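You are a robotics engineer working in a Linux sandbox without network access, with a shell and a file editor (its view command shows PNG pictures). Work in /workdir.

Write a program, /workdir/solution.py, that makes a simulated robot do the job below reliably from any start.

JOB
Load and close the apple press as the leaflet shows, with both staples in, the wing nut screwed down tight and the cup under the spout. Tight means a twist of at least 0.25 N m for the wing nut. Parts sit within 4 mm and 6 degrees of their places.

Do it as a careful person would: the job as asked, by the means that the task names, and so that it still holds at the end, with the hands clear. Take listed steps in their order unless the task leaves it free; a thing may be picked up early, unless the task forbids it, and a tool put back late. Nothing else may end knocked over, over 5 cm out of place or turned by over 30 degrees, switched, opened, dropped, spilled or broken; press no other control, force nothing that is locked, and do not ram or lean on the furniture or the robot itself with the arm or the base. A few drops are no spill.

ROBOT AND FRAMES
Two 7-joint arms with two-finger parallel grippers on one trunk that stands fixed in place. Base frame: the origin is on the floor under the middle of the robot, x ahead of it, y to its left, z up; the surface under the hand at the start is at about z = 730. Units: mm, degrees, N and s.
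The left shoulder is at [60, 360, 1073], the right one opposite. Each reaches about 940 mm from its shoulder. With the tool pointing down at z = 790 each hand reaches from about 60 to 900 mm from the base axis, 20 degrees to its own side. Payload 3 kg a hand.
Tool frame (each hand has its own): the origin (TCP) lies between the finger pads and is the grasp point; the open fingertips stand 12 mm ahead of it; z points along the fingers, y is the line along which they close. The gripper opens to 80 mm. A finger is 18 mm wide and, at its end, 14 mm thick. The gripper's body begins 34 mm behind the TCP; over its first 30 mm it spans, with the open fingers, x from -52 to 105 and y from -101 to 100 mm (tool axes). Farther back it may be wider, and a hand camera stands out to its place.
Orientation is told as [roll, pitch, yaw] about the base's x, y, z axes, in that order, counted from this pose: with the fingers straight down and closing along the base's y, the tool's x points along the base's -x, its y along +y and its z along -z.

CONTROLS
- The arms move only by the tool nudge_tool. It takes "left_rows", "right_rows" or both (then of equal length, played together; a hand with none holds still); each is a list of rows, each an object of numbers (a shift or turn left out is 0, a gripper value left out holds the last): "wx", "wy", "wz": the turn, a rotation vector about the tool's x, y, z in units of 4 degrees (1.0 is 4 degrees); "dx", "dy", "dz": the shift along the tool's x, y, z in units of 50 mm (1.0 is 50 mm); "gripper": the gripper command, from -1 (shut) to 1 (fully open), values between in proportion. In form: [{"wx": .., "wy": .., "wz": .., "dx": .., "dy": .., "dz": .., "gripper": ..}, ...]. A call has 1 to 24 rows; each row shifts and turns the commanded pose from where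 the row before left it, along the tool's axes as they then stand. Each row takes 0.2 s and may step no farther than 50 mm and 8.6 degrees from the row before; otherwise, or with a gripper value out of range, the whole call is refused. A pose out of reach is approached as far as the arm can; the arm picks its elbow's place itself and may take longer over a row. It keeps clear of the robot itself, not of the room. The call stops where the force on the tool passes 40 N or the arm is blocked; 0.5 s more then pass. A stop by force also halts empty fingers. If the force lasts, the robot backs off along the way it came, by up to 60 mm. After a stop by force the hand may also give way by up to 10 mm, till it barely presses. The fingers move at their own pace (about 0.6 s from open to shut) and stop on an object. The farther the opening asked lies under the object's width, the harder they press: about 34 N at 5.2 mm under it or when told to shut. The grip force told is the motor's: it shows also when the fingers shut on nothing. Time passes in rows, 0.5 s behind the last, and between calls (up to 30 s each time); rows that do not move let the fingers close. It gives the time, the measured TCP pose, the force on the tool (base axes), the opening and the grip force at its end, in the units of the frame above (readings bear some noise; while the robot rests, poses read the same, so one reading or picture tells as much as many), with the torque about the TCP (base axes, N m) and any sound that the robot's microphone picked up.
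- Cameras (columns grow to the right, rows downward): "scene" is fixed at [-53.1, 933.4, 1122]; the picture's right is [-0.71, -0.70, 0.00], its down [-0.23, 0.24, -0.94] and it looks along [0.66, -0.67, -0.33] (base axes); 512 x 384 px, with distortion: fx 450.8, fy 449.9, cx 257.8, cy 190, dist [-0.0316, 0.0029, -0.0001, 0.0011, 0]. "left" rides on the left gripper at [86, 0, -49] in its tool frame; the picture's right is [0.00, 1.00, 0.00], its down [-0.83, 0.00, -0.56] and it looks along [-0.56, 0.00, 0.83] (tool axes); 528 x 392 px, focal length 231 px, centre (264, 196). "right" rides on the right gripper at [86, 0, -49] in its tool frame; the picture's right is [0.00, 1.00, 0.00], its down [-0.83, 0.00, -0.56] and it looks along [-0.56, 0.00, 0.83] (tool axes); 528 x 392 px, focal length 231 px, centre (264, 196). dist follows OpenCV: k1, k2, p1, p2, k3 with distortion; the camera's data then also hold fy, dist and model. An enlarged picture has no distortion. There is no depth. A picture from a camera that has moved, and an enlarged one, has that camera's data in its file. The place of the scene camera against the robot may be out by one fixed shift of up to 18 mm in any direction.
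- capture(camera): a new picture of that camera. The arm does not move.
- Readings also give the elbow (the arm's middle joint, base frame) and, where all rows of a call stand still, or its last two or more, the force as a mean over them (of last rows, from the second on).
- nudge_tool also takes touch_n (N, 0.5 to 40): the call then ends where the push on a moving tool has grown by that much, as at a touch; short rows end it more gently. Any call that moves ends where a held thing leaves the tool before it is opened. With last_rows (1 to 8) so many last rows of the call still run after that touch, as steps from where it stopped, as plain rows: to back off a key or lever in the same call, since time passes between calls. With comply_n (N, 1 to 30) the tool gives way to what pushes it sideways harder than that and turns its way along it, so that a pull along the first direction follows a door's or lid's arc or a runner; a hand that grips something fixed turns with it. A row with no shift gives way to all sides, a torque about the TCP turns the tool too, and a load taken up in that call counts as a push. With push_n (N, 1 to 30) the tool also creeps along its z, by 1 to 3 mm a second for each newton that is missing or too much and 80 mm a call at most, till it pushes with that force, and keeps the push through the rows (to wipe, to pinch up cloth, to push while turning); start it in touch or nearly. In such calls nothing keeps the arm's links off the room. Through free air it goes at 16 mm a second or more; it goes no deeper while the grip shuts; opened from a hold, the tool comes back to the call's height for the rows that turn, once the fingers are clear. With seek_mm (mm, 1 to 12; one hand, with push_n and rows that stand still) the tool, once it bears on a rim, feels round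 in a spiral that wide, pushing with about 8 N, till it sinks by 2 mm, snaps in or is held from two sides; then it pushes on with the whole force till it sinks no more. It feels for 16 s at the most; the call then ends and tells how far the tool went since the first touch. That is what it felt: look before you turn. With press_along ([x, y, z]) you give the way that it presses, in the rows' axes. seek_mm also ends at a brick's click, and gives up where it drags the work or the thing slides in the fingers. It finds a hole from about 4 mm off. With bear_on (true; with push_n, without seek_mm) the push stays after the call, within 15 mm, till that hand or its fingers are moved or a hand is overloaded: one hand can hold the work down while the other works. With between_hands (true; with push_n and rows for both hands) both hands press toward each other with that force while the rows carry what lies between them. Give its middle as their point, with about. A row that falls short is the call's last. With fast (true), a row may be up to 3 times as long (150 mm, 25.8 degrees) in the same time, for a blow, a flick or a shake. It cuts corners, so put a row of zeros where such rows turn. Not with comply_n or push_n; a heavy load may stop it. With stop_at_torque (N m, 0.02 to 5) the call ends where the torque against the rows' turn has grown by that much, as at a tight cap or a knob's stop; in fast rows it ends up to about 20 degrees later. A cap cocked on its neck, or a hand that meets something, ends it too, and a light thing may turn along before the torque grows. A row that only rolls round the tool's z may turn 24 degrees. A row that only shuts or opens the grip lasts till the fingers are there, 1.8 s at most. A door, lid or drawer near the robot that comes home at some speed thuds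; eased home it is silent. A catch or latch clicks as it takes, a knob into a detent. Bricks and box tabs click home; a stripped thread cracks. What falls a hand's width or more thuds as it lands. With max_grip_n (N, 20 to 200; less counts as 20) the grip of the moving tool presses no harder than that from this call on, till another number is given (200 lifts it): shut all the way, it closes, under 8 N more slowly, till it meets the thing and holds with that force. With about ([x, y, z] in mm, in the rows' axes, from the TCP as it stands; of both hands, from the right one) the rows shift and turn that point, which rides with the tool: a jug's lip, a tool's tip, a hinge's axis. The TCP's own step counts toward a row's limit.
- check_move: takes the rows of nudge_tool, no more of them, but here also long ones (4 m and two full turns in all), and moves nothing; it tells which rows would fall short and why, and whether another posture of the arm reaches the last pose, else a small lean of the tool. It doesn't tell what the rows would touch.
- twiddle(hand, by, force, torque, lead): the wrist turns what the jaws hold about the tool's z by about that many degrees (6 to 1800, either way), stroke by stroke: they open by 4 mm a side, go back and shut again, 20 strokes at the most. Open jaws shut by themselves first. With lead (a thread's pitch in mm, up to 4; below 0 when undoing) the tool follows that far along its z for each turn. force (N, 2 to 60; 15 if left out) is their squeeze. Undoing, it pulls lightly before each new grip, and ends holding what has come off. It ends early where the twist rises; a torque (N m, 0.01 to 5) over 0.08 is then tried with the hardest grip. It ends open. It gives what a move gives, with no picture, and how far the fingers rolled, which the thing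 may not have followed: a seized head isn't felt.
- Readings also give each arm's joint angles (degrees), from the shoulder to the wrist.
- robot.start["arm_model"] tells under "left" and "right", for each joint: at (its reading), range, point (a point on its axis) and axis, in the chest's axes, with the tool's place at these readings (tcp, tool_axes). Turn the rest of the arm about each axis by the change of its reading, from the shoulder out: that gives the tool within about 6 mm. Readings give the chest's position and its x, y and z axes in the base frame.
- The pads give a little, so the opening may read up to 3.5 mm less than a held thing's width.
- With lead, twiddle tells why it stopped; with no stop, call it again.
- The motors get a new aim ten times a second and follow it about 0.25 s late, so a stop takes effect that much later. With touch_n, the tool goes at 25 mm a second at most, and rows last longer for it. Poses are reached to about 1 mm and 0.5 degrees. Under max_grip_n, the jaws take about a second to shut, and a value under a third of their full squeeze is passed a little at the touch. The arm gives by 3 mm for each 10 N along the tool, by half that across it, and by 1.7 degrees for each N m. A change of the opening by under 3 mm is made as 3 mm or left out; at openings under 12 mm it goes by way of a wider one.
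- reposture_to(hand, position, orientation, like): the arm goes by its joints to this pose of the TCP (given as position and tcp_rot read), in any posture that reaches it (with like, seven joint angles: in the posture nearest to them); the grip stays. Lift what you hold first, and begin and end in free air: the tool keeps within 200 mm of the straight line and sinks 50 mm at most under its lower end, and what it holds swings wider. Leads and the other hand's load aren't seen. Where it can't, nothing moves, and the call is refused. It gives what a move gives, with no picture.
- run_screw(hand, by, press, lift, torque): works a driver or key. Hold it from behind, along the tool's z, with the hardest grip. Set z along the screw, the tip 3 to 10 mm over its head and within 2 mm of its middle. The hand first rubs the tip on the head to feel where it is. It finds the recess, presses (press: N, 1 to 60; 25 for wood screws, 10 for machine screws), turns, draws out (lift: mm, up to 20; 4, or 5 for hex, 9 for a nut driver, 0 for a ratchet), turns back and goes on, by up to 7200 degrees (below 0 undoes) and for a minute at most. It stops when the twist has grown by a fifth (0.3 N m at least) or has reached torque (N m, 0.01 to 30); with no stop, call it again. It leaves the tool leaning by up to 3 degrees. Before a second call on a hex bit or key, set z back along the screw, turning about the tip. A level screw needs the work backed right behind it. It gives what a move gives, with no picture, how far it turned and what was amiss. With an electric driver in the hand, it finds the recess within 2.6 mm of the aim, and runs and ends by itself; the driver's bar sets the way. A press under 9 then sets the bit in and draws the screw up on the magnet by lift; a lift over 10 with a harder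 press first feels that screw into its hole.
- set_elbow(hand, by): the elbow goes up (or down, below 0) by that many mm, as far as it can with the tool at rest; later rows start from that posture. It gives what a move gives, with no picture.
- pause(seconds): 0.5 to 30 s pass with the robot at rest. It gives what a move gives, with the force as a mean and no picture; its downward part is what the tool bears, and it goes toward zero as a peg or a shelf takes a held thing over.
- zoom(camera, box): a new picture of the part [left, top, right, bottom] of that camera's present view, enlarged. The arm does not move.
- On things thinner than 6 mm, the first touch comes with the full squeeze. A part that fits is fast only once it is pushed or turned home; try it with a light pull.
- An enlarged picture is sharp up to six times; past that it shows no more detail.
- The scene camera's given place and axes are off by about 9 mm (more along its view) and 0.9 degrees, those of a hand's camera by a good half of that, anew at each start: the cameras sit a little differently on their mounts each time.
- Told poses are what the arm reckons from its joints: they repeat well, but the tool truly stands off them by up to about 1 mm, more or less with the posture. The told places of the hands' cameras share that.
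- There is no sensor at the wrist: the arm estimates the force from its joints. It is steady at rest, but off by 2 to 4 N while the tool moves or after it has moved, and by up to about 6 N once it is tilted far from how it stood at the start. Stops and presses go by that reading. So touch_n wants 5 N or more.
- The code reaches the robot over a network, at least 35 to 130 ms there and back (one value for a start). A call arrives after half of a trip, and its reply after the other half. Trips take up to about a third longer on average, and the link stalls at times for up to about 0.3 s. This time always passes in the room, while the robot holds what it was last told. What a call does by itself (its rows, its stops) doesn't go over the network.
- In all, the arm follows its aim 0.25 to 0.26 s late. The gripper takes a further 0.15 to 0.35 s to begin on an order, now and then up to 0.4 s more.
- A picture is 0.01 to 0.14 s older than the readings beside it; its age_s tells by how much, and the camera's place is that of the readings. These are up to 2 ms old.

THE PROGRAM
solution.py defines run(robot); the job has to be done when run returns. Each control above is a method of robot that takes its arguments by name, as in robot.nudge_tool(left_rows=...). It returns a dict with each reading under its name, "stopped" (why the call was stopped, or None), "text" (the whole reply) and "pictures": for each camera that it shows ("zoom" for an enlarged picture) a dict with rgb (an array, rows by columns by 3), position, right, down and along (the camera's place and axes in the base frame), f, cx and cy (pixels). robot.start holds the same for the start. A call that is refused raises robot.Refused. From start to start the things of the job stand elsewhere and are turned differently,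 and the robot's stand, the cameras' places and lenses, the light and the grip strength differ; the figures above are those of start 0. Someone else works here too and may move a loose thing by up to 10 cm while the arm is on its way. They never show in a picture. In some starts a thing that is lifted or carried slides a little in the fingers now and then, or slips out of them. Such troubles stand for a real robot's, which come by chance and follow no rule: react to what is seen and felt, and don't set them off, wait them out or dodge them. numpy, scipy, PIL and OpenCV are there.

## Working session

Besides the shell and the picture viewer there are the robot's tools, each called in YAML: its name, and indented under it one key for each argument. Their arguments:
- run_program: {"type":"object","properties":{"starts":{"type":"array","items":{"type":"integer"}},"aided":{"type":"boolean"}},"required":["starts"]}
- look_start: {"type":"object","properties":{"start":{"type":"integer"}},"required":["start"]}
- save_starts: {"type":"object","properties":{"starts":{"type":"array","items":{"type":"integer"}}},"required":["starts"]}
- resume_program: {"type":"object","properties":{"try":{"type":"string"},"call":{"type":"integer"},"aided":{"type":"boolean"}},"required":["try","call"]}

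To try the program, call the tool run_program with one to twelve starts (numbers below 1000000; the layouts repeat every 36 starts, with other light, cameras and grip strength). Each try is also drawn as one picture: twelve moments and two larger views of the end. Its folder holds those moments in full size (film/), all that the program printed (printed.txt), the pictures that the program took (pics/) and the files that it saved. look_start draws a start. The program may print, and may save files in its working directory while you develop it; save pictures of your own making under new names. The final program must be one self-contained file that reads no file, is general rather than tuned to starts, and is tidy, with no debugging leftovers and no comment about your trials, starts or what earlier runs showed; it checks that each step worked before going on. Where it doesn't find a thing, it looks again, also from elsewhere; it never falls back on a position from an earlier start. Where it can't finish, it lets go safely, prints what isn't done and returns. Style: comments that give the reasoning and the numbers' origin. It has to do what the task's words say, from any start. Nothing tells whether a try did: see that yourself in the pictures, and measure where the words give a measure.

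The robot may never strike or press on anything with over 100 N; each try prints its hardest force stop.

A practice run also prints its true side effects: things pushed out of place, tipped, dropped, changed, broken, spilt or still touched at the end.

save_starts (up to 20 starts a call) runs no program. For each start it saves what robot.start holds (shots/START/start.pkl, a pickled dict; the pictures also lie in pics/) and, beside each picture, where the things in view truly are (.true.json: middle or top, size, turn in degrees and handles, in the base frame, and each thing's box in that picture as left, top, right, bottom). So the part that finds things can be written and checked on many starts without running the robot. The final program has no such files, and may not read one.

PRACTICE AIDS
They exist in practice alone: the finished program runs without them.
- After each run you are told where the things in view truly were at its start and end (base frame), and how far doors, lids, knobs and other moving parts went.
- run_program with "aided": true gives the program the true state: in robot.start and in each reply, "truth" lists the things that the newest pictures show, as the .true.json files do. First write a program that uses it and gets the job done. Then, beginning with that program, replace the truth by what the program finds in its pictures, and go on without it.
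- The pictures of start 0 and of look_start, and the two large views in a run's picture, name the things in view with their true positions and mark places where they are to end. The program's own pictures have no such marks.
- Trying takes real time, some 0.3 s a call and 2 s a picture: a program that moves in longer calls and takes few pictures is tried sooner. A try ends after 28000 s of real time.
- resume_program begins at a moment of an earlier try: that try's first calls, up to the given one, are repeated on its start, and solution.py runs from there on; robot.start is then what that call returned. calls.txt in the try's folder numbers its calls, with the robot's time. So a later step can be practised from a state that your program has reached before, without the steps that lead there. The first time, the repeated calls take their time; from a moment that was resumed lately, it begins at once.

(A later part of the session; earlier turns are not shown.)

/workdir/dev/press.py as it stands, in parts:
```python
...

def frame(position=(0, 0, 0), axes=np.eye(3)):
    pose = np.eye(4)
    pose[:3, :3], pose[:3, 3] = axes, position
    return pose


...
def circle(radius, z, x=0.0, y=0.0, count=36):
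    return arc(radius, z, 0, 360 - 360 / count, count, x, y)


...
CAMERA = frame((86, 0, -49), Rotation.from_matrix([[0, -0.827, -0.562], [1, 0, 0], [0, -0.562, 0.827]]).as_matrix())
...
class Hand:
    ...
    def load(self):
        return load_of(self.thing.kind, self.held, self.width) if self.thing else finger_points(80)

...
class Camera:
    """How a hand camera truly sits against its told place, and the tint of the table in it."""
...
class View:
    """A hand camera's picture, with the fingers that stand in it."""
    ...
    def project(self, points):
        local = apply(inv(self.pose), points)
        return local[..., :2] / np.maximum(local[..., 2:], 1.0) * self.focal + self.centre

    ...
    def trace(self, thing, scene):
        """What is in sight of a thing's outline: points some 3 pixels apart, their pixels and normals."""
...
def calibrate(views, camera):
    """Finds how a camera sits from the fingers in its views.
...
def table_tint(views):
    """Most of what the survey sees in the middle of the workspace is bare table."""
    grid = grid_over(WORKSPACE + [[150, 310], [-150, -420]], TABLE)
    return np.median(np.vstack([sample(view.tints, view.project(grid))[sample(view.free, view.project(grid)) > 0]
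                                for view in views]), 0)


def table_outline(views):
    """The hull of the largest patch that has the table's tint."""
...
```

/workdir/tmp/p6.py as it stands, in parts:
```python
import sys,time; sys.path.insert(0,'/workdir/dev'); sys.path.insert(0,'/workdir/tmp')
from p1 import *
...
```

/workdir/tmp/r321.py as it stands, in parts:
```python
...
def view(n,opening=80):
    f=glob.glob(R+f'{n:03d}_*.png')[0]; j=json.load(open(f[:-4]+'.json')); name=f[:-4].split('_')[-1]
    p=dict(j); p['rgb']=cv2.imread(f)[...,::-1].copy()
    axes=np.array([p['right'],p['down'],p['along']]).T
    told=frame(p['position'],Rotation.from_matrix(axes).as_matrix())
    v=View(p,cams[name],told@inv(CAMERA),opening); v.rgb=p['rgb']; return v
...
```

run_program:
  starts: [324,325,326,327,328,329,330,331,332,333,334,335]

```text
start 324: the program ran to its end; ended at 1138 s after 772 calls; force stops 0; side effects: none; picture: runs/046_start324/film.png
truly, at the start (base frame, mm): press stand middle [591.0, 139.0, 854.0], turned -92.0 degrees; basket half middle [393.0, 391.0, 774.0], turned 170.0 degrees; pomace bag middle [857.0, 457.0, 767.0], turned -70.0 degrees; press board middle [636.0, -147.0, 744.0], turned -75.0 degrees; basket staple middle [658.0, 661.0, 764.0], turned -58.0 degrees; press block middle [526.0, -132.0, 741.0], turned 173.0 degrees; press block middle [413.0, 106.0, 741.0], turned 165.0 degrees; basket half middle [858.0, 221.0, 774.0], turned -102.0 degrees; pomace bag middle [652.0, 436.0, 767.0], turned 105.0 degrees; press board middle [747.0, -122.0, 744.0], turned -90.0 degrees; basket staple middle [605.0, 628.0, 764.0], turned -58.0 degrees; press block middle [350.0, -44.0, 741.0], turned 17.0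 degrees; press block middle [597.0, -281.0, 741.0], turned -96.0 degrees; thrust plate middle [504.0, -362.0, 740.0], turned 175.0 degrees; juice cup middle [368.0, 652.0, 752.0], turned -159.0 degrees; wing nut middle [647.0, -375.0, 745.0], turned -33.0 degrees
truly, at the end (base frame, mm): press stand middle [591.0, 138.0, 854.0], turned -93.0 degrees; basket half middle [549.0, 181.0, 850.0], turned 87.0 degrees; press board middle [628.0, 176.0, 898.0], turned -93.0 degrees; basket staple middle [588.0, 84.0, 880.0], turned -94.0 degrees; press block middle [563.0, 181.0, 928.0], turned 176.0 degrees; press block middle [622.0, 177.0, 929.0], turned 177.0 degrees; basket half middle [636.0, 176.0, 850.0], turned -93.0 degrees; pomace bag middle [549.0, 181.0, 847.0], turned 88.0 degrees; press board middle [555.0, 181.0, 898.0], turned 88.0 degrees; basket staple middle [597.0, 273.0, 880.0], turned -94.0 degrees; press block middle [591.0, 138.0, 907.0], turned 86.0 degrees; press block middle [594.0, 218.0, 907.0], turned -93.0 degrees; thrust plate middle [592.0, 179.0, 949.0], turned 168.0 degrees; juice cup middle [587.0, 32.0, 770.0], turned 81.0 degrees; wing nut middle [593.0, 178.0, 974.0], turned 120.0 degrees
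The press is loaded and closed, the wing nut is tight and the cup is under the spout.

start 325: the program ran to its end; ended at 1437 s after 912 calls; force stops 0; side effects: none; picture: runs/046_start325/film.png
truly, at the start (base frame, mm): press stand middle [622.0, 282.0, 854.0], turned 170.0 degrees; basket half middle [358.0, 509.0, 774.0], turned -170.0 degrees; pomace bag middle [738.0, 524.0, 767.0], turned -86.0 degrees; press board middle [646.0, 16.0, 744.0], turned -80.0 degrees; basket staple middle [683.0, 808.0, 764.0], turned -58.0 degrees; press block middle [317.0, -50.0, 741.0], turned 135.0 degrees; press block middle [365.0, 156.0, 741.0], turned -39.0 degrees; basket half middle [592.0, 578.0, 774.0], turned -100.0 degrees; pomace bag middle [848.0, 700.0, 767.0], turned -62.0 degrees; press board middle [746.0, 56.0, 744.0], turned -89.0 degrees; basket staple middle [631.0, 775.0, 764.0], turned -58.0 degrees; press block middle [519.0, -45.0, 741.0], turned 63.0 degrees; press block middle [495.0, -177.0, 741.0], turned -86.0 degrees; thrust plate middle [526.0, 66.0, 740.0], turned 99.0 degrees; juice cup middle [332.0, 734.0, 752.0], turned 168.0 degrees; wing nut middle [755.0, -141.0, 745.0], turned -64.0 degrees
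truly, at the end (base frame, mm): press stand middle [623.0, 283.0, 854.0], turned 170.0 degrees; basket half middle [654.0, 233.0, 850.0], turned 170.0 degrees; pomace bag middle [669.0, 319.0, 847.0], turned -10.0 degrees; press board middle [669.0, 312.0, 898.0], turned -10.0 degrees; basket staple middle [569.0, 294.0, 880.0], turned -10.0 degrees; press block middle [623.0, 282.0, 907.0], turned 170.0 degrees; press block middle [667.0, 306.0, 929.0], turned 80.0 degrees; basket half middle [670.0, 319.0, 850.0], turned -10.0 degrees; pomace bag middle [655.0, 233.0, 847.0], turned 170.0 degrees; press board middle [654.0, 239.0, 898.0], turned 170.0 degrees; basket staple middle [755.0, 260.0, 880.0], turned 170.0 degrees; press block middle [703.0, 269.0, 907.0], turned -10.0 degrees; press block middle [658.0, 246.0, 929.0], turned -100.0 degrees; thrust plate middle [662.0, 276.0, 950.0], turned 89.0 degrees; juice cup middle [520.0, 300.0, 770.0], turned -117.0 degrees; wing nut middle [662.0, 276.0, 975.0], turned -110.0 degrees
Looking again: the bag does not show where it was.
Looking again: the basket half seems to be off its place.
Looking again: the block slipped out of the fingers.
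Looking again: the block slipped out of the fingers.
The press is loaded and closed, the wing nut is tight and the cup is under the spout.

start 326: the program ran to its end; ended at 1376 s after 863 calls; force stops 0; side effects: none; picture: runs/046_start326/film.png
truly, at the start (base frame, mm): press stand middle [646.0, 155.0, 854.0], turned 179.0 degrees; basket half middle [436.0, 598.0, 774.0], turned -107.0 degrees; pomace bag middle [787.0, 400.0, 767.0], turned -32.0 degrees; press board middle [631.0, -114.0, 744.0], turned -96.0 degrees; basket staple middle [703.0, 701.0, 764.0], turned -68.0 degrees; press block middle [314.0, 176.0, 741.0], turned -150.0 degrees; press block middle [478.0, -56.0, 741.0], turned -143.0 degrees; basket half middle [601.0, 457.0, 774.0], turned -81.0 degrees; pomace bag middle [896.0, 546.0, 767.0], turned 178.0 degrees; press board middle [752.0, -65.0, 744.0], turned -99.0 degrees; basket staple middle [645.0, 677.0, 764.0], turned -68.0 degrees; press block middle [422.0, 59.0, 741.0], turned 17.0 degrees; press block middle [512.0, -192.0, 741.0], turned 168.0 degrees; thrust plate middle [649.0, -270.0, 740.0], turned -155.0 degrees; juice cup middle [312.0, 286.0, 752.0], turned -169.0 degrees; wing nut middle [765.0, -281.0, 745.0], turned 69.0 degrees
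truly, at the end (base frame, mm): press stand middle [646.0, 154.0, 854.0], turned 179.0 degrees; basket half middle [686.0, 109.0, 850.0], turned 179.0 degrees; pomace bag middle [688.0, 197.0, 847.0], turned -3.0 degrees; press board middle [686.0, 116.0, 898.0], turned 179.0 degrees; basket staple middle [781.0, 151.0, 880.0], turned 179.0 degrees; press block middle [647.0, 153.0, 907.0], turned 179.0 degrees; press block middle [687.0, 183.0, 929.0], turned -91.0 degrees; basket half middle [686.0, 197.0, 850.0], turned -1.0 degrees; pomace bag middle [686.0, 110.0, 847.0], turned 179.0 degrees; press board middle [687.0, 191.0, 898.0], turned -2.0 degrees; basket staple middle [591.0, 154.0, 880.0], turned -2.0 degrees; press block middle [727.0, 152.0, 907.0], turned -1.0 degrees; press block middle [686.0, 124.0, 929.0], turned -92.0 degrees; thrust plate middle [686.0, 153.0, 950.0], turned -159.0 degrees; juice cup middle [541.0, 156.0, 770.0], turned 160.0 degrees; wing nut middle [686.0, 154.0, 975.0], turned -159.0 degrees
Looking again: the wing nut slipped out of the fingers.
Looking again: the right hand touched something on its way to the wing nut.
The press is loaded and closed, the wing nut is tight and the cup is under the spout.

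start 327: the program ran to its end; ended at 1161 s after 760 calls; force stops 0; side effects: none; picture: runs/046_start327/film.png
truly, at the start (base frame, mm): press stand middle [405.0, 205.0, 854.0], turned 171.0 degrees; basket half middle [409.0, 539.0, 774.0], turned -81.0 degrees; pomace bag middle [876.0, 292.0, 767.0], turned -150.0 degrees; press board middle [643.0, -98.0, 744.0], turned -99.0 degrees; basket staple middle [677.0, 644.0, 764.0], turned -96.0 degrees; press block middle [385.0, -64.0, 741.0], turned 169.0 degrees; press block middle [671.0, -249.0, 741.0], turned 137.0 degrees; basket half middle [594.0, 468.0, 774.0], turned -115.0 degrees; pomace bag middle [792.0, 487.0, 767.0], turned 94.0 degrees; press board middle [764.0, -52.0, 744.0], turned -88.0 degrees; basket staple middle [615.0, 651.0, 764.0], turned -96.0 degrees; press block middle [625.0, 99.0, 741.0], turned -175.0 degrees; press block middle [385.0, -220.0, 741.0], turned 164.0 degrees; thrust plate middle [551.0, -292.0, 740.0], turned 153.0 degrees; juice cup middle [590.0, 786.0, 752.0], turned 38.0 degrees; wing nut middle [769.0, -270.0, 745.0], turned -82.0 degrees
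truly, at the end (base frame, mm): press stand middle [405.0, 205.0, 854.0], turned 171.0 degrees; basket half middle [451.0, 242.0, 850.0], turned -8.0 degrees; pomace bag middle [451.0, 243.0, 847.0], turned -8.0 degrees; press board middle [440.0, 163.0, 898.0], turned 171.0 degrees; basket staple middle [539.0, 185.0, 880.0], turned 171.0 degrees; press block middle [448.0, 229.0, 929.0], turned -98.0 degrees; press block middle [440.0, 170.0, 929.0], turned 82.0 degrees; basket half middle [438.0, 155.0, 850.0], turned 172.0 degrees; pomace bag middle [438.0, 156.0, 847.0], turned 171.0 degrees; press board middle [451.0, 236.0, 898.0], turned -8.0 degrees; basket staple middle [350.0, 212.0, 880.0], turned 171.0 degrees; press block middle [405.0, 205.0, 907.0], turned 171.0 degrees; press block middle [485.0, 194.0, 907.0], turned 172.0 degrees; thrust plate middle [444.0, 199.0, 950.0], turned 149.0 degrees; juice cup middle [301.0, 221.0, 770.0], turned 29.0 degrees; wing nut middle [444.0, 199.0, 975.0], turned -116.0 degrees
The press is loaded and closed, the wing nut is tight and the cup is under the spout.

start 328: the program ran to its end; ended at 1152 s after 733 calls; force stops 0; side effects: none; picture: runs/046_start328/film.png
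truly, at the start (base frame, mm): press stand middle [578.0, 83.0, 854.0], turned -8.0 degrees; basket half middle [476.0, 340.0, 774.0], turned -44.0 degrees; pomace bag middle [847.0, 301.0, 767.0], turned -122.0 degrees; press board middle [627.0, -148.0, 744.0], turned -88.0 degrees; basket staple middle [643.0, 548.0, 764.0], turned -115.0 degrees; press block middle [525.0, -172.0, 741.0], turned 131.0 degrees; press block middle [744.0, -363.0, 741.0], turned 160.0 degrees; basket half middle [693.0, 336.0, 774.0], turned -88.0 degrees; pomace bag middle [884.0, 513.0, 767.0], turned -14.0 degrees; press board middle [720.0, -167.0, 744.0], turned -93.0 degrees; basket staple middle [587.0, 574.0, 764.0], turned -115.0 degrees; press block middle [308.0, -5.0, 741.0], turned 148.0 degrees; press block middle [436.0, -321.0, 741.0], turned -92.0 degrees; thrust plate middle [634.0, -315.0, 740.0], turned -101.0 degrees; juice cup middle [408.0, 527.0, 752.0], turned 153.0 degrees; wing nut middle [619.0, -470.0, 745.0], turned 175.0 degrees
truly, at the end (base frame, mm): press stand middle [578.0, 83.0, 854.0], turned -8.0 degrees; basket half middle [543.0, 131.0, 850.0], turned -7.0 degrees; pomace bag middle [533.0, 45.0, 847.0], turned 173.0 degrees; press board middle [534.0, 51.0, 898.0], turned 172.0 degrees; basket staple middle [633.0, 75.0, 880.0], turned 172.0 degrees; press block middle [499.0, 94.0, 907.0], turned 172.0 degrees; press block middle [542.0, 118.0, 929.0], turned 82.0 degrees; basket half middle [533.0, 45.0, 850.0], turned 173.0 degrees; pomace bag middle [545.0, 132.0, 847.0], turned -8.0 degrees; press board middle [543.0, 125.0, 898.0], turned -8.0 degrees; basket staple middle [445.0, 101.0, 880.0], turned 173.0 degrees; press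 block middle [579.0, 83.0, 907.0], turned 172.0 degrees; press block middle [535.0, 60.0, 929.0], turned -98.0 degrees; thrust plate middle [539.0, 89.0, 950.0], turned -105.0 degrees; juice cup middle [683.0, 69.0, 770.0], turned 145.0 degrees; wing nut middle [538.0, 89.0, 975.0], turned 124.0 degrees
The press is loaded and closed, the wing nut is tight and the cup is under the spout.

start 329: the program ran to its end; ended at 1162 s after 763 calls; force stops 0; side effects: none; picture: runs/046_start329/film.png
truly, at the start (base frame, mm): press stand middle [554.0, 282.0, 854.0], turned -87.0 degrees; basket half middle [339.0, 667.0, 774.0], turned 100.0 degrees; pomace bag middle [838.0, 520.0, 767.0], turned 18.0 degrees; press board middle [642.0, 12.0, 744.0], turned -97.0 degrees; basket staple middle [578.0, 765.0, 764.0], turned -98.0 degrees; press block middle [542.0, 26.0, 741.0], turned -143.0 degrees; press block middle [396.0, -179.0, 741.0], turned 113.0 degrees; basket half middle [641.0, 588.0, 774.0], turned -103.0 degrees; pomace bag middle [827.0, 705.0, 767.0], turned -97.0 degrees; press board middle [755.0, 22.0, 744.0], turned -89.0 degrees; basket staple middle [517.0, 774.0, 764.0], turned -98.0 degrees; press block middle [362.0, 54.0, 741.0], turned 34.0 degrees; press block middle [547.0, -113.0, 741.0], turned -173.0 degrees; thrust plate middle [656.0, -151.0, 740.0], turned -125.0 degrees; juice cup middle [591.0, 859.0, 752.0], turned -90.0 degrees; wing nut middle [804.0, -211.0, 745.0], turned -74.0 degrees
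truly, at the end (base frame, mm): press stand middle [554.0, 281.0, 854.0], turned -87.0 degrees; basket half middle [508.0, 317.0, 850.0], turned 93.0 degrees; pomace bag middle [509.0, 319.0, 847.0], turned 93.0 degrees; press board middle [589.0, 323.0, 898.0], turned -87.0 degrees; press block middle [553.0, 280.0, 907.0], turned -87.0 degrees; press block middle [581.0, 322.0, 929.0], turned -176.0 degrees; basket half middle [595.0, 322.0, 850.0], turned -87.0 degrees; pomace bag middle [595.0, 324.0, 847.0], turned -86.0 degrees; press board middle [515.0, 318.0, 898.0], turned 93.0 degrees; basket staple middle [558.0, 225.0, 880.0], turned -87.0 degrees; press block middle [550.0, 361.0, 907.0], turned 93.0 degrees; press block middle [522.0, 318.0, 929.0], turned -176.0 degrees; thrust plate middle [552.0, 320.0, 950.0], turned -120.0 degrees; juice cup middle [560.0, 175.0, 770.0], turned 124.0 degrees; wing nut middle [551.0, 321.0, 975.0], turned -165.0 degrees
Looking again: the left hand touched something on its way to the board.
The press is loaded and closed, the wing nut is tight and the cup is under the spout.

start 330: the program ran to its end; ended at 1094 s after 743 calls; force stops 0; side effects: none; picture: runs/046_start330/film.png
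truly, at the start (base frame, mm): press stand middle [432.0, 158.0, 854.0], turned -175.0 degrees; basket half middle [487.0, 496.0, 774.0], turned 102.0 degrees; pomace bag middle [822.0, 455.0, 767.0], turned -177.0 degrees; press board middle [584.0, -123.0, 744.0], turned -100.0 degrees; basket staple middle [651.0, 650.0, 764.0], turned -90.0 degrees; press block middle [570.0, 1.0, 741.0], turned -99.0 degrees; press block middle [746.0, -84.0, 741.0], turned 63.0 degrees; basket half middle [644.0, 443.0, 774.0], turned -87.0 degrees; pomace bag middle [773.0, 577.0, 767.0], turned -127.0 degrees; press board middle [805.0, 250.0, 744.0], turned 11.0 degrees; basket staple middle [589.0, 650.0, 764.0], turned -90.0 degrees; press block middle [729.0, 96.0, 741.0], turned -23.0 degrees; press block middle [386.0, -70.0, 741.0], turned -99.0 degrees; thrust plate middle [561.0, -319.0, 740.0], turned 93.0 degrees; juice cup middle [395.0, 699.0, 752.0], turned 50.0 degrees; wing nut middle [743.0, -234.0, 745.0], turned -108.0 degrees
truly, at the end (base frame, mm): press stand middle [432.0, 157.0, 854.0], turned -176.0 degrees; basket half middle [475.0, 115.0, 850.0], turned -176.0 degrees; pomace bag middle [474.0, 117.0, 847.0], turned -176.0 degrees; press board middle [475.0, 124.0, 898.0], turned -176.0 degrees; basket staple middle [565.0, 166.0, 880.0], turned -175.0 degrees; press block middle [431.0, 156.0, 907.0], turned -175.0 degrees; press block middle [473.0, 130.0, 929.0], turned 94.0 degrees; basket half middle [468.0, 203.0, 850.0], turned 4.0 degrees; press board middle [468.0, 196.0, 898.0], turned 4.0 degrees; basket staple middle [377.0, 151.0, 880.0], turned -175.0 degrees; press block middle [469.0, 192.0, 929.0], turned 94.0 degrees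; press block middle [511.0, 163.0, 907.0], turned -175.0 degrees; thrust plate middle [472.0, 160.0, 950.0], turned 96.0 degrees; juice cup middle [326.0, 149.0, 770.0], turned -156.0 degrees; wing nut middle [471.0, 160.0, 975.0], turned 168.0 degrees
The press is loaded and closed, the wing nut is tight and the cup is under the spout.

start 331: the program ran to its end; ended at 1259 s after 799 calls; force stops 0; side effects: none; picture: runs/046_start331/film.png
truly, at the start (base frame, mm): press stand middle [585.0, 135.0, 854.0], turned -90.0 degrees; basket half middle [378.0, 217.0, 774.0], turned -103.0 degrees; pomace bag middle [773.0, 343.0, 767.0], turned 75.0 degrees; press board middle [640.0, -149.0, 744.0], turned -86.0 degrees; basket staple middle [701.0, 645.0, 764.0], turned -69.0 degrees; press block middle [321.0, -80.0, 741.0], turned -110.0 degrees; press block middle [432.0, -206.0, 741.0], turned -90.0 degrees; basket half middle [564.0, 418.0, 774.0], turned -66.0 degrees; pomace bag middle [832.0, 595.0, 767.0], turned -31.0 degrees; press board middle [747.0, -150.0, 744.0], turned -97.0 degrees; basket staple middle [643.0, 623.0, 764.0], turned -69.0 degrees; press block middle [517.0, -115.0, 741.0], turned 132.0 degrees; press block middle [497.0, -272.0, 741.0], turned 92.0 degrees; thrust plate middle [659.0, -289.0, 740.0], turned -95.0 degrees; juice cup middle [309.0, 528.0, 752.0], turned 26.0 degrees; wing nut middle [766.0, -333.0, 745.0], turned 120.0 degrees
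truly, at the end (base frame, mm): press stand middle [585.0, 135.0, 854.0], turned -90.0 degrees; basket half middle [628.0, 174.0, 850.0], turned -90.0 degrees; pomace bag middle [541.0, 175.0, 847.0], turned 90.0 degrees; press board middle [621.0, 175.0, 898.0], turned -90.0 degrees; basket staple middle [584.0, 270.0, 880.0], turned -91.0 degrees; press block middle [584.0, 135.0, 907.0], turned -91.0 degrees; press block middle [585.0, 214.0, 907.0], turned -91.0 degrees; basket half middle [541.0, 175.0, 850.0], turned 90.0 degrees; pomace bag middle [629.0, 175.0, 847.0], turned -90.0 degrees; press board middle [547.0, 176.0, 898.0], turned 90.0 degrees; basket staple middle [585.0, 79.0, 880.0], turned -90.0 degrees; press block middle [614.0, 175.0, 929.0], turned 179.0 degrees; press block middle [554.0, 176.0, 929.0], turned 0.0 degrees; thrust plate middle [584.0, 174.0, 950.0], turned -125.0 degrees; juice cup middle [585.0, 29.0, 770.0], turned -64.0 degrees; wing nut middle [585.0, 175.0, 975.0], turned 15.0 degrees
Looking again: the basket half seems to be off its place.
Looking again: the block does not show where it was.
The press is loaded and closed, the wing nut is tight and the cup is under the spout.

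start 332: the program ran to its end; ended at 1216 s after 788 calls; force stops 0; side effects: none; picture: runs/046_start332/film.png
truly, at the start (base frame, mm): press stand middle [594.0, 193.0, 854.0], turned 94.0 degrees; basket half middle [352.0, 468.0, 774.0], turned -164.0 degrees; pomace bag middle [919.0, 243.0, 767.0], turned 151.0 degrees; press board middle [615.0, -119.0, 744.0], turned -78.0 degrees; basket staple middle [671.0, 673.0, 764.0], turned -89.0 degrees; press block middle [424.0, 37.0, 741.0], turned 15.0 degrees; press block middle [467.0, -165.0, 741.0], turned 90.0 degrees; basket half middle [593.0, 484.0, 774.0], turned -85.0 degrees; pomace bag middle [793.0, 603.0, 767.0], turned -17.0 degrees; press board middle [725.0, -65.0, 744.0], turned -87.0 degrees; basket staple middle [609.0, 672.0, 764.0], turned -89.0 degrees; press block middle [537.0, -12.0, 741.0], turned 90.0 degrees; press block middle [481.0, -256.0, 741.0], turned -174.0 degrees; thrust plate middle [578.0, -347.0, 740.0], turned -124.0 degrees; juice cup middle [433.0, 591.0, 752.0], turned -156.0 degrees; wing nut middle [730.0, -235.0, 745.0], turned 112.0 degrees
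truly, at the end (base frame, mm): press stand middle [594.0, 193.0, 854.0], turned 94.0 degrees; basket half middle [552.0, 150.0, 850.0], turned 94.0 degrees; pomace bag middle [553.0, 149.0, 847.0], turned 95.0 degrees; press board middle [632.0, 156.0, 898.0], turned -85.0 degrees; basket staple middle [589.0, 248.0, 880.0], turned -86.0 degrees; press block middle [598.0, 113.0, 907.0], turned 95.0 degrees; press block middle [592.0, 193.0, 907.0], turned 94.0 degrees; basket half middle [639.0, 155.0, 850.0], turned -86.0 degrees; pomace bag middle [640.0, 156.0, 847.0], turned -85.0 degrees; press board middle [558.0, 150.0, 898.0], turned 94.0 degrees; basket staple middle [602.0, 59.0, 880.0], turned -86.0 degrees; press block middle [625.0, 155.0, 929.0], turned -176.0 degrees; press block middle [565.0, 152.0, 929.0], turned -176.0 degrees; thrust plate middle [595.0, 153.0, 950.0], turned -150.0 degrees; juice cup middle [586.0, 299.0, 770.0], turned -152.0 degrees; wing nut middle [596.0, 153.0, 975.0], turned 18.0 degrees
Looking again: the board does not show where it was.
Looking again: the block slipped out of the fingers.
The press is loaded and closed, the wing nut is tight and the cup is under the spout.

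start 333: the program ran to its end; ended at 733 s after 400 calls; force stops 0; side effects: none; picture: runs/046_start333/film.png
truly, at the start (base frame, mm): press stand middle [624.0, 239.0, 854.0], turned -88.0 degrees; basket half middle [387.0, 500.0, 774.0], turned -114.0 degrees; pomace bag middle [833.0, 381.0, 767.0], turned 90.0 degrees; press board middle [644.0, -21.0, 744.0], turned -103.0 degrees; basket staple middle [624.0, 743.0, 764.0], turned -79.0 degrees; press block middle [427.0, 142.0, 741.0], turned -81.0 degrees; press block middle [436.0, -87.0, 741.0], turned -89.0 degrees; basket half middle [582.0, 537.0, 774.0], turned -85.0 degrees; pomace bag middle [774.0, 606.0, 767.0], turned 76.0 degrees; press board middle [763.0, -14.0, 744.0], turned -94.0 degrees; basket staple middle [563.0, 730.0, 764.0], turned -79.0 degrees; press block middle [392.0, 21.0, 741.0], turned 70.0 degrees; press block middle [373.0, -178.0, 741.0], turned -27.0 degrees; thrust plate middle [615.0, -262.0, 740.0], turned -94.0 degrees; juice cup middle [401.0, 679.0, 752.0], turned -59.0 degrees; wing nut middle [758.0, -300.0, 745.0], turned -57.0 degrees
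truly, at the end (base frame, mm): press stand middle [624.0, 239.0, 854.0], turned -88.0 degrees; basket half middle [667.0, 280.0, 850.0], turned -88.0 degrees; pomace bag middle [667.0, 280.0, 847.0], turned -88.0 degrees; press board middle [644.0, -21.0, 744.0], turned -103.0 degrees; basket staple middle [619.0, 373.0, 880.0], turned -87.0 degrees; press block middle [427.0, 142.0, 741.0], turned -81.0 degrees; press block middle [436.0, -87.0, 741.0], turned -89.0 degrees; basket half middle [578.0, 276.0, 850.0], turned 92.0 degrees; pomace bag middle [579.0, 277.0, 847.0], turned 92.0 degrees; press board middle [763.0, -14.0, 744.0], turned -94.0 degrees; basket staple middle [654.0, 515.0, 747.0], turned -30.0 degrees; press block middle [392.0, 21.0, 741.0], turned 70.0 degrees; press block middle [373.0, -178.0, 741.0], turned -27.0 degrees; thrust plate middle [615.0, -262.0, 740.0], turned -94.0 degrees; juice cup middle [401.0, 679.0, 752.0], turned -59.0 degrees; wing nut middle [758.0, -300.0, 745.0], turned -57.0 degrees
Looking again: the bag slipped out of the fingers.
Looking again: the staple slipped out of the fingers.
Giving up: the staple is not to be seen.
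Not done, since these are not in place: staple, board, board, block, block, block, block, thrust plate, wing nut, cup.

start 334: the program ran to its end; ended at 1280 s after 817 calls; force stops 0; side effects: none; picture: runs/046_start334/film.png
truly, at the start (base frame, mm): press stand middle [566.0, 254.0, 854.0], turned -6.0 degrees; basket half middle [447.0, 475.0, 774.0], turned -176.0 degrees; pomace bag middle [866.0, 421.0, 767.0], turned 8.0 degrees; press board middle [690.0, -59.0, 744.0], turned -91.0 degrees; basket staple middle [725.0, 727.0, 764.0], turned -84.0 degrees; press block middle [498.0, 62.0, 741.0], turned -119.0 degrees; press block middle [536.0, -63.0, 741.0], turned -83.0 degrees; basket half middle [554.0, 601.0, 774.0], turned -8.0 degrees; pomace bag middle [855.0, 655.0, 767.0], turned -47.0 degrees; press board middle [799.0, -25.0, 744.0], turned -95.0 degrees; basket staple middle [664.0, 720.0, 764.0], turned -84.0 degrees; press block middle [550.0, -16.0, 741.0], turned -92.0 degrees; press block middle [419.0, -153.0, 741.0], turned -28.0 degrees; thrust plate middle [713.0, -240.0, 740.0], turned 119.0 degrees; juice cup middle [498.0, 735.0, 752.0], turned -17.0 degrees; wing nut middle [818.0, -202.0, 745.0], turned -93.0 degrees
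truly, at the end (base frame, mm): press stand middle [566.0, 253.0, 854.0], turned -6.0 degrees; basket half middle [522.0, 213.0, 850.0], turned 174.0 degrees; pomace bag middle [530.0, 301.0, 847.0], turned -5.0 degrees; press board middle [530.0, 293.0, 898.0], turned -5.0 degrees; basket staple middle [621.0, 246.0, 880.0], turned 174.0 degrees; press block middle [566.0, 252.0, 907.0], turned 174.0 degrees; press block middle [523.0, 227.0, 929.0], turned -96.0 degrees; basket half middle [531.0, 300.0, 850.0], turned -6.0 degrees; pomace bag middle [521.0, 213.0, 847.0], turned 175.0 degrees; press board middle [523.0, 220.0, 898.0], turned 175.0 degrees; basket staple middle [431.0, 265.0, 880.0], turned -6.0 degrees; press block middle [529.0, 286.0, 929.0], turned -96.0 degrees; press block middle [486.0, 260.0, 907.0], turned -6.0 degrees; thrust plate middle [526.0, 256.0, 950.0], turned 76.0 degrees; juice cup middle [671.0, 242.0, 770.0], turned -52.0 degrees; wing nut middle [526.0, 257.0, 975.0], turned -177.0 degrees
The press is loaded and closed, the wing nut is tight and the cup is under the spout.

start 335: the program ran to its end; ended at 1336 s after 862 calls; force stops 0; side effects: none; picture: runs/046_start335/film.png
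truly, at the start (base frame, mm): press stand middle [585.0, 77.0, 854.0], turned -90.0 degrees; basket half middle [331.0, 348.0, 774.0], turned -73.0 degrees; pomace bag middle [772.0, 131.0, 767.0], turned 97.0 degrees; press board middle [637.0, -200.0, 744.0], turned -82.0 degrees; basket staple middle [614.0, 600.0, 764.0], turned -58.0 degrees; press block middle [515.0, -122.0, 741.0], turned -89.0 degrees; press block middle [442.0, -203.0, 741.0], turned -99.0 degrees; basket half middle [584.0, 374.0, 774.0], turned -98.0 degrees; pomace bag middle [810.0, 457.0, 767.0], turned 97.0 degrees; press board middle [747.0, -172.0, 744.0], turned -90.0 degrees; basket staple middle [561.0, 568.0, 764.0], turned -58.0 degrees; press block middle [371.0, -5.0, 741.0], turned -165.0 degrees; press block middle [443.0, -298.0, 741.0], turned 159.0 degrees; thrust plate middle [641.0, -402.0, 740.0], turned 10.0 degrees; juice cup middle [773.0, 262.0, 752.0], turned 52.0 degrees; wing nut middle [735.0, -352.0, 745.0], turned -92.0 degrees
truly, at the end (base frame, mm): press stand middle [585.0, 77.0, 854.0], turned -90.0 degrees; basket half middle [541.0, 116.0, 850.0], turned 91.0 degrees; press board middle [547.0, 117.0, 898.0], turned 91.0 degrees; basket staple middle [584.0, 22.0, 880.0], turned -90.0 degrees; press block middle [554.0, 117.0, 929.0], turned 1.0 degrees; press block middle [614.0, 118.0, 929.0], turned -180.0 degrees; basket half middle [627.0, 118.0, 850.0], turned -89.0 degrees; pomace bag middle [540.0, 117.0, 847.0], turned 90.0 degrees; press board middle [621.0, 118.0, 898.0], turned -90.0 degrees; basket staple middle [583.0, 212.0, 880.0], turned -89.0 degrees; press block middle [584.0, 78.0, 907.0], turned -89.0 degrees; press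 block middle [583.0, 156.0, 907.0], turned -89.0 degrees; thrust plate middle [584.0, 117.0, 950.0], turned 11.0 degrees; juice cup middle [584.0, -27.0, 770.0], turned -36.0 degrees; wing nut middle [584.0, 117.0, 975.0], turned 177.0 degrees
Looking again: the board slipped out of the fingers.
Looking again: the block slipped out of the fingers.
Looking again: the cup slipped out of the fingers.
The press is loaded and closed, the wing nut is tight and the cup is under the spout.
```

```bash
cd /workdir; ls runs/046_start333/pics | grep png | tail -42 | tr '\n' ' '; tail -5 runs/046_start333/calls.txt | cut -c1-150; cat tmp/mo.py; ls runs/046_start333 runs/046_start333/film
```

```text
205_left.png 215_left.png 217_left.png 231_left.png 234_left.png 237_left.png 248_left.png 250_left.png 260_left.png 262_left.png 268_left.png 275_left.png 278_left.png 283_left.png 285_left.png 298_left.png 300_left.png 308_left.png 313_left.png 316_left.png 333_left.png 338_left.png 344_left.png 352_left.png 360_right.png 363_right.png 367_right.png 371_right.png 376_right.png 384_left.png 387_left.png 390_left.png 395_left.png 399_left.png 408_right.png 411_right.png 415_right.png 420_right.png 428_left.png 431_left.png 435_left.png 439_left.png 396 695.9 s nudge_tool
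397 696.0 s capture
398 726.1 s check_move
399 731.5 s nudge_tool
400 733.0 s nudge_tool
import sys,cv2,glob,numpy as np
# usage: mo.py run cols scale idx...
run=glob.glob(f'/workdir/runs/{sys.argv[1]}*')[0];cols=int(sys.argv[2]);sc=float(sys.argv[3])
idx=[]
for a in sys.argv[4:]:
    if '-' in a: x,y=a.split('-');idx+=range(int(x),int(y)+1)
    else: idx.append(int(a))
ims=[]
for i in idx:
    for f in sorted(glob.glob(f'{run}/pics/{i:03d}_*.png')):
        im=cv2.resize(cv2.imread(f),(int(528*sc),int(392*sc)),interpolation=cv2.INTER_CUBIC)
        cv2.putText(im,f.split('/')[-1][:-4],(3,14),0,0.5,(0,255,255),1);ims.append(im)
while len(ims)%cols: ims.append(np.zeros_like(ims[0]))
cv2.imwrite('/workdir/tmp/a.png',np.vstack([np.hstack(ims[i:i+cols]) for i in range(0,len(ims),cols)]))
runs/046_start333:
calls.txt
film
film.png
pics
printed.txt
solution.py

runs/046_start333/film:
00_0s.png
01_32s.png
02_60s.png
03_115s.png
04_149s.png
05_199s.png
06_250s.png
07_310s.png
08_383s.png
09_474s.png
10_591s.png
11_733s.png
```

View /workdir/runs/046_start333/film.png

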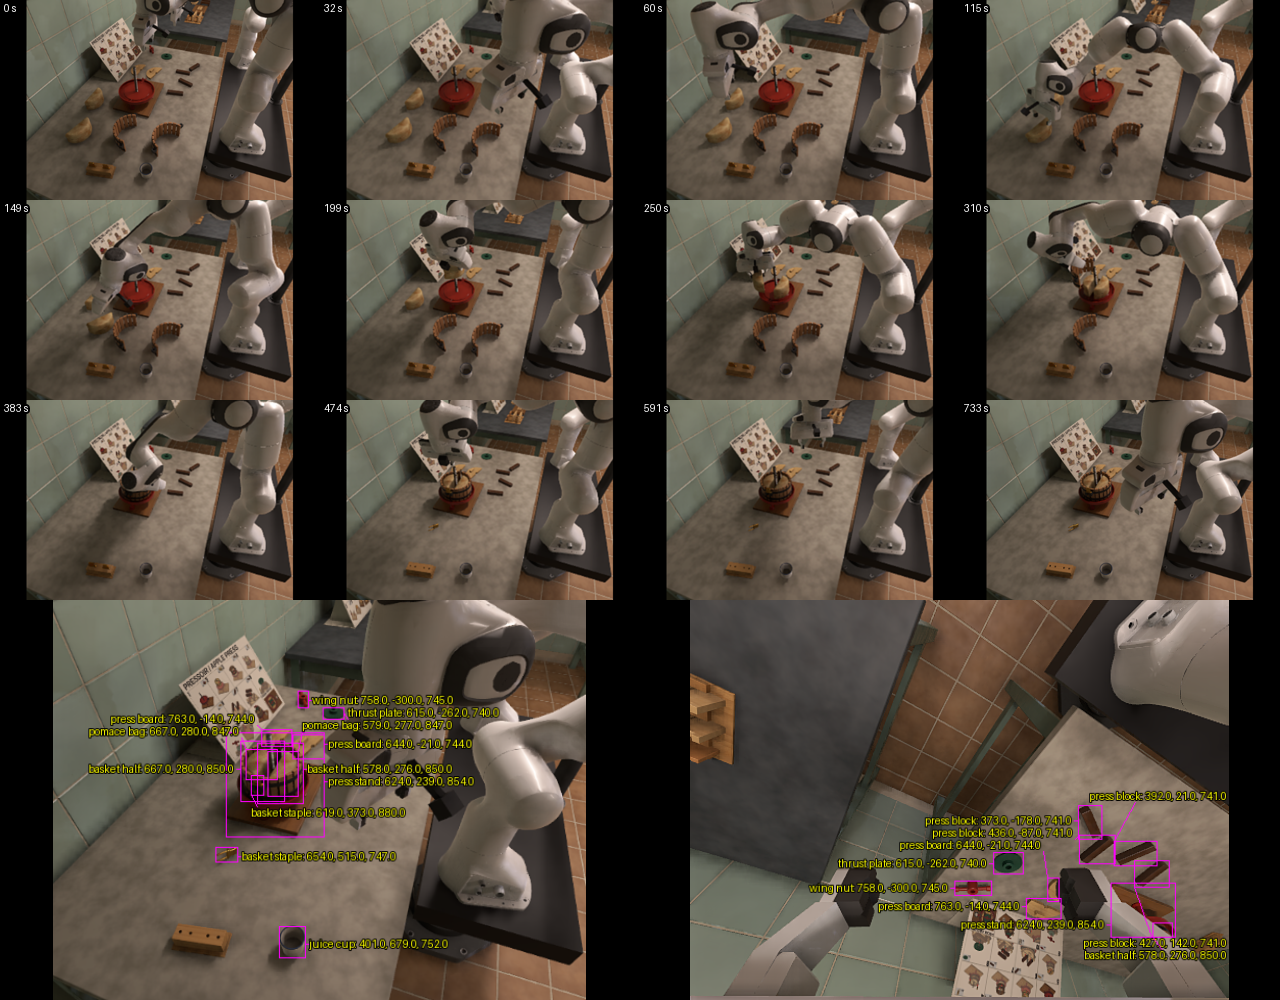

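```bash
cd /workdir; export OMP_NUM_THREADS=1 OPENBLAS_NUM_THREADS=1; ls runs/046_start333/pics | grep png | head -12 | tr '\n' ' '; cat > tmp/rv.py <<'EOF'
import sys,json,glob; sys.path.insert(0,'/workdir/dev')
from press import *
class Run:
    def __init__(s,run):
        s.R=f'/workdir/runs/{run}/pics/'; s.cams={'left':Camera(),'right':Camera()}
        s.ns=[int(f.split('/')[-1].split('_')[0]) for f in sorted(glob.glob(s.R+'*.png'),key=lambda f:int(f.split('/')[-1].split('_')[0])) if not f.split('/')[-1].startswith('000')]
        first=[s.view(n) for n in s.ns[:10]]
        for k,c in s.cams.items():
            own=[v for v in first if v.camera is c]; calibrate(own,c); c.tint=table_tint(own)
        s.table=table_outline(first); s.first=first
    def view(s,n,opening=80):
        f=glob.glob(s.R+f'{n:03d}_*.png')[0]; p=json.load(open(f[:-4]+'.json')); name=f[:-4].split('_')[-1]
        p['rgb']=cv2.imread(f)[...,::-1].copy()
        axes=np.array([p['right'],p['down'],p['along']]).T
        told=frame(p['position'],Rotation.from_matrix(axes).as_matrix())
        v=View(p,s.cams[name],told@inv(CAMERA),opening); v.rgb=p['rgb']; v.n=n; return v
def crop(v,point,half=40,scale=5,things=()):
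    u=np.int32(v.project(np.array(point,float))); im=np.uint8(np.clip(v.rgb[...,::-1]*1.5,0,255))
    im=cv2.copyMakeBorder(im,*[400]*4,cv2.BORDER_CONSTANT); u=np.clip(u,-300,[800,700])
    c=cv2.resize(im[u[1]+400-half:u[1]+400+half,u[0]+400-half:u[0]+400+half],None,fx=scale,fy=scale,interpolation=cv2.INTER_CUBIC)
    for t in things:
        for p in v.trace(t,[])[1]: cv2.circle(c,tuple(int(x) for x in (p-u+half+.5)*scale),1,(0,255,0),-1)
    cv2.putText(c,str(v.n),(3,14),0,0.5,(0,255,255),1); return c
def sheet(ims,cols):
    while len(ims)%cols: ims.append(np.zeros_like(ims[0]))
    cv2.imwrite('/workdir/tmp/a.png',np.vstack([np.hstack(ims[i:i+cols]) for i in range(0,len(ims),cols)]))
EOF
cat > tmp/s333.py <<'EOF'
import sys; sys.path.insert(0,'/workdir/tmp')
from rv import *
r=Run('046_start333'); P=(654,515,747)
sheet([crop(r.view(n),P,36,5) for n in (333,338,344,352,384,390,428,431)],4)
EOF
python3 tmp/s333.py
```

```text
000_left.png 000_right.png 000_scene.png 011_right.png 014_right.png 019_right.png 024_right.png 029_right.png 039_left.png 043_left.png 046_left.png 051_left.png 
```

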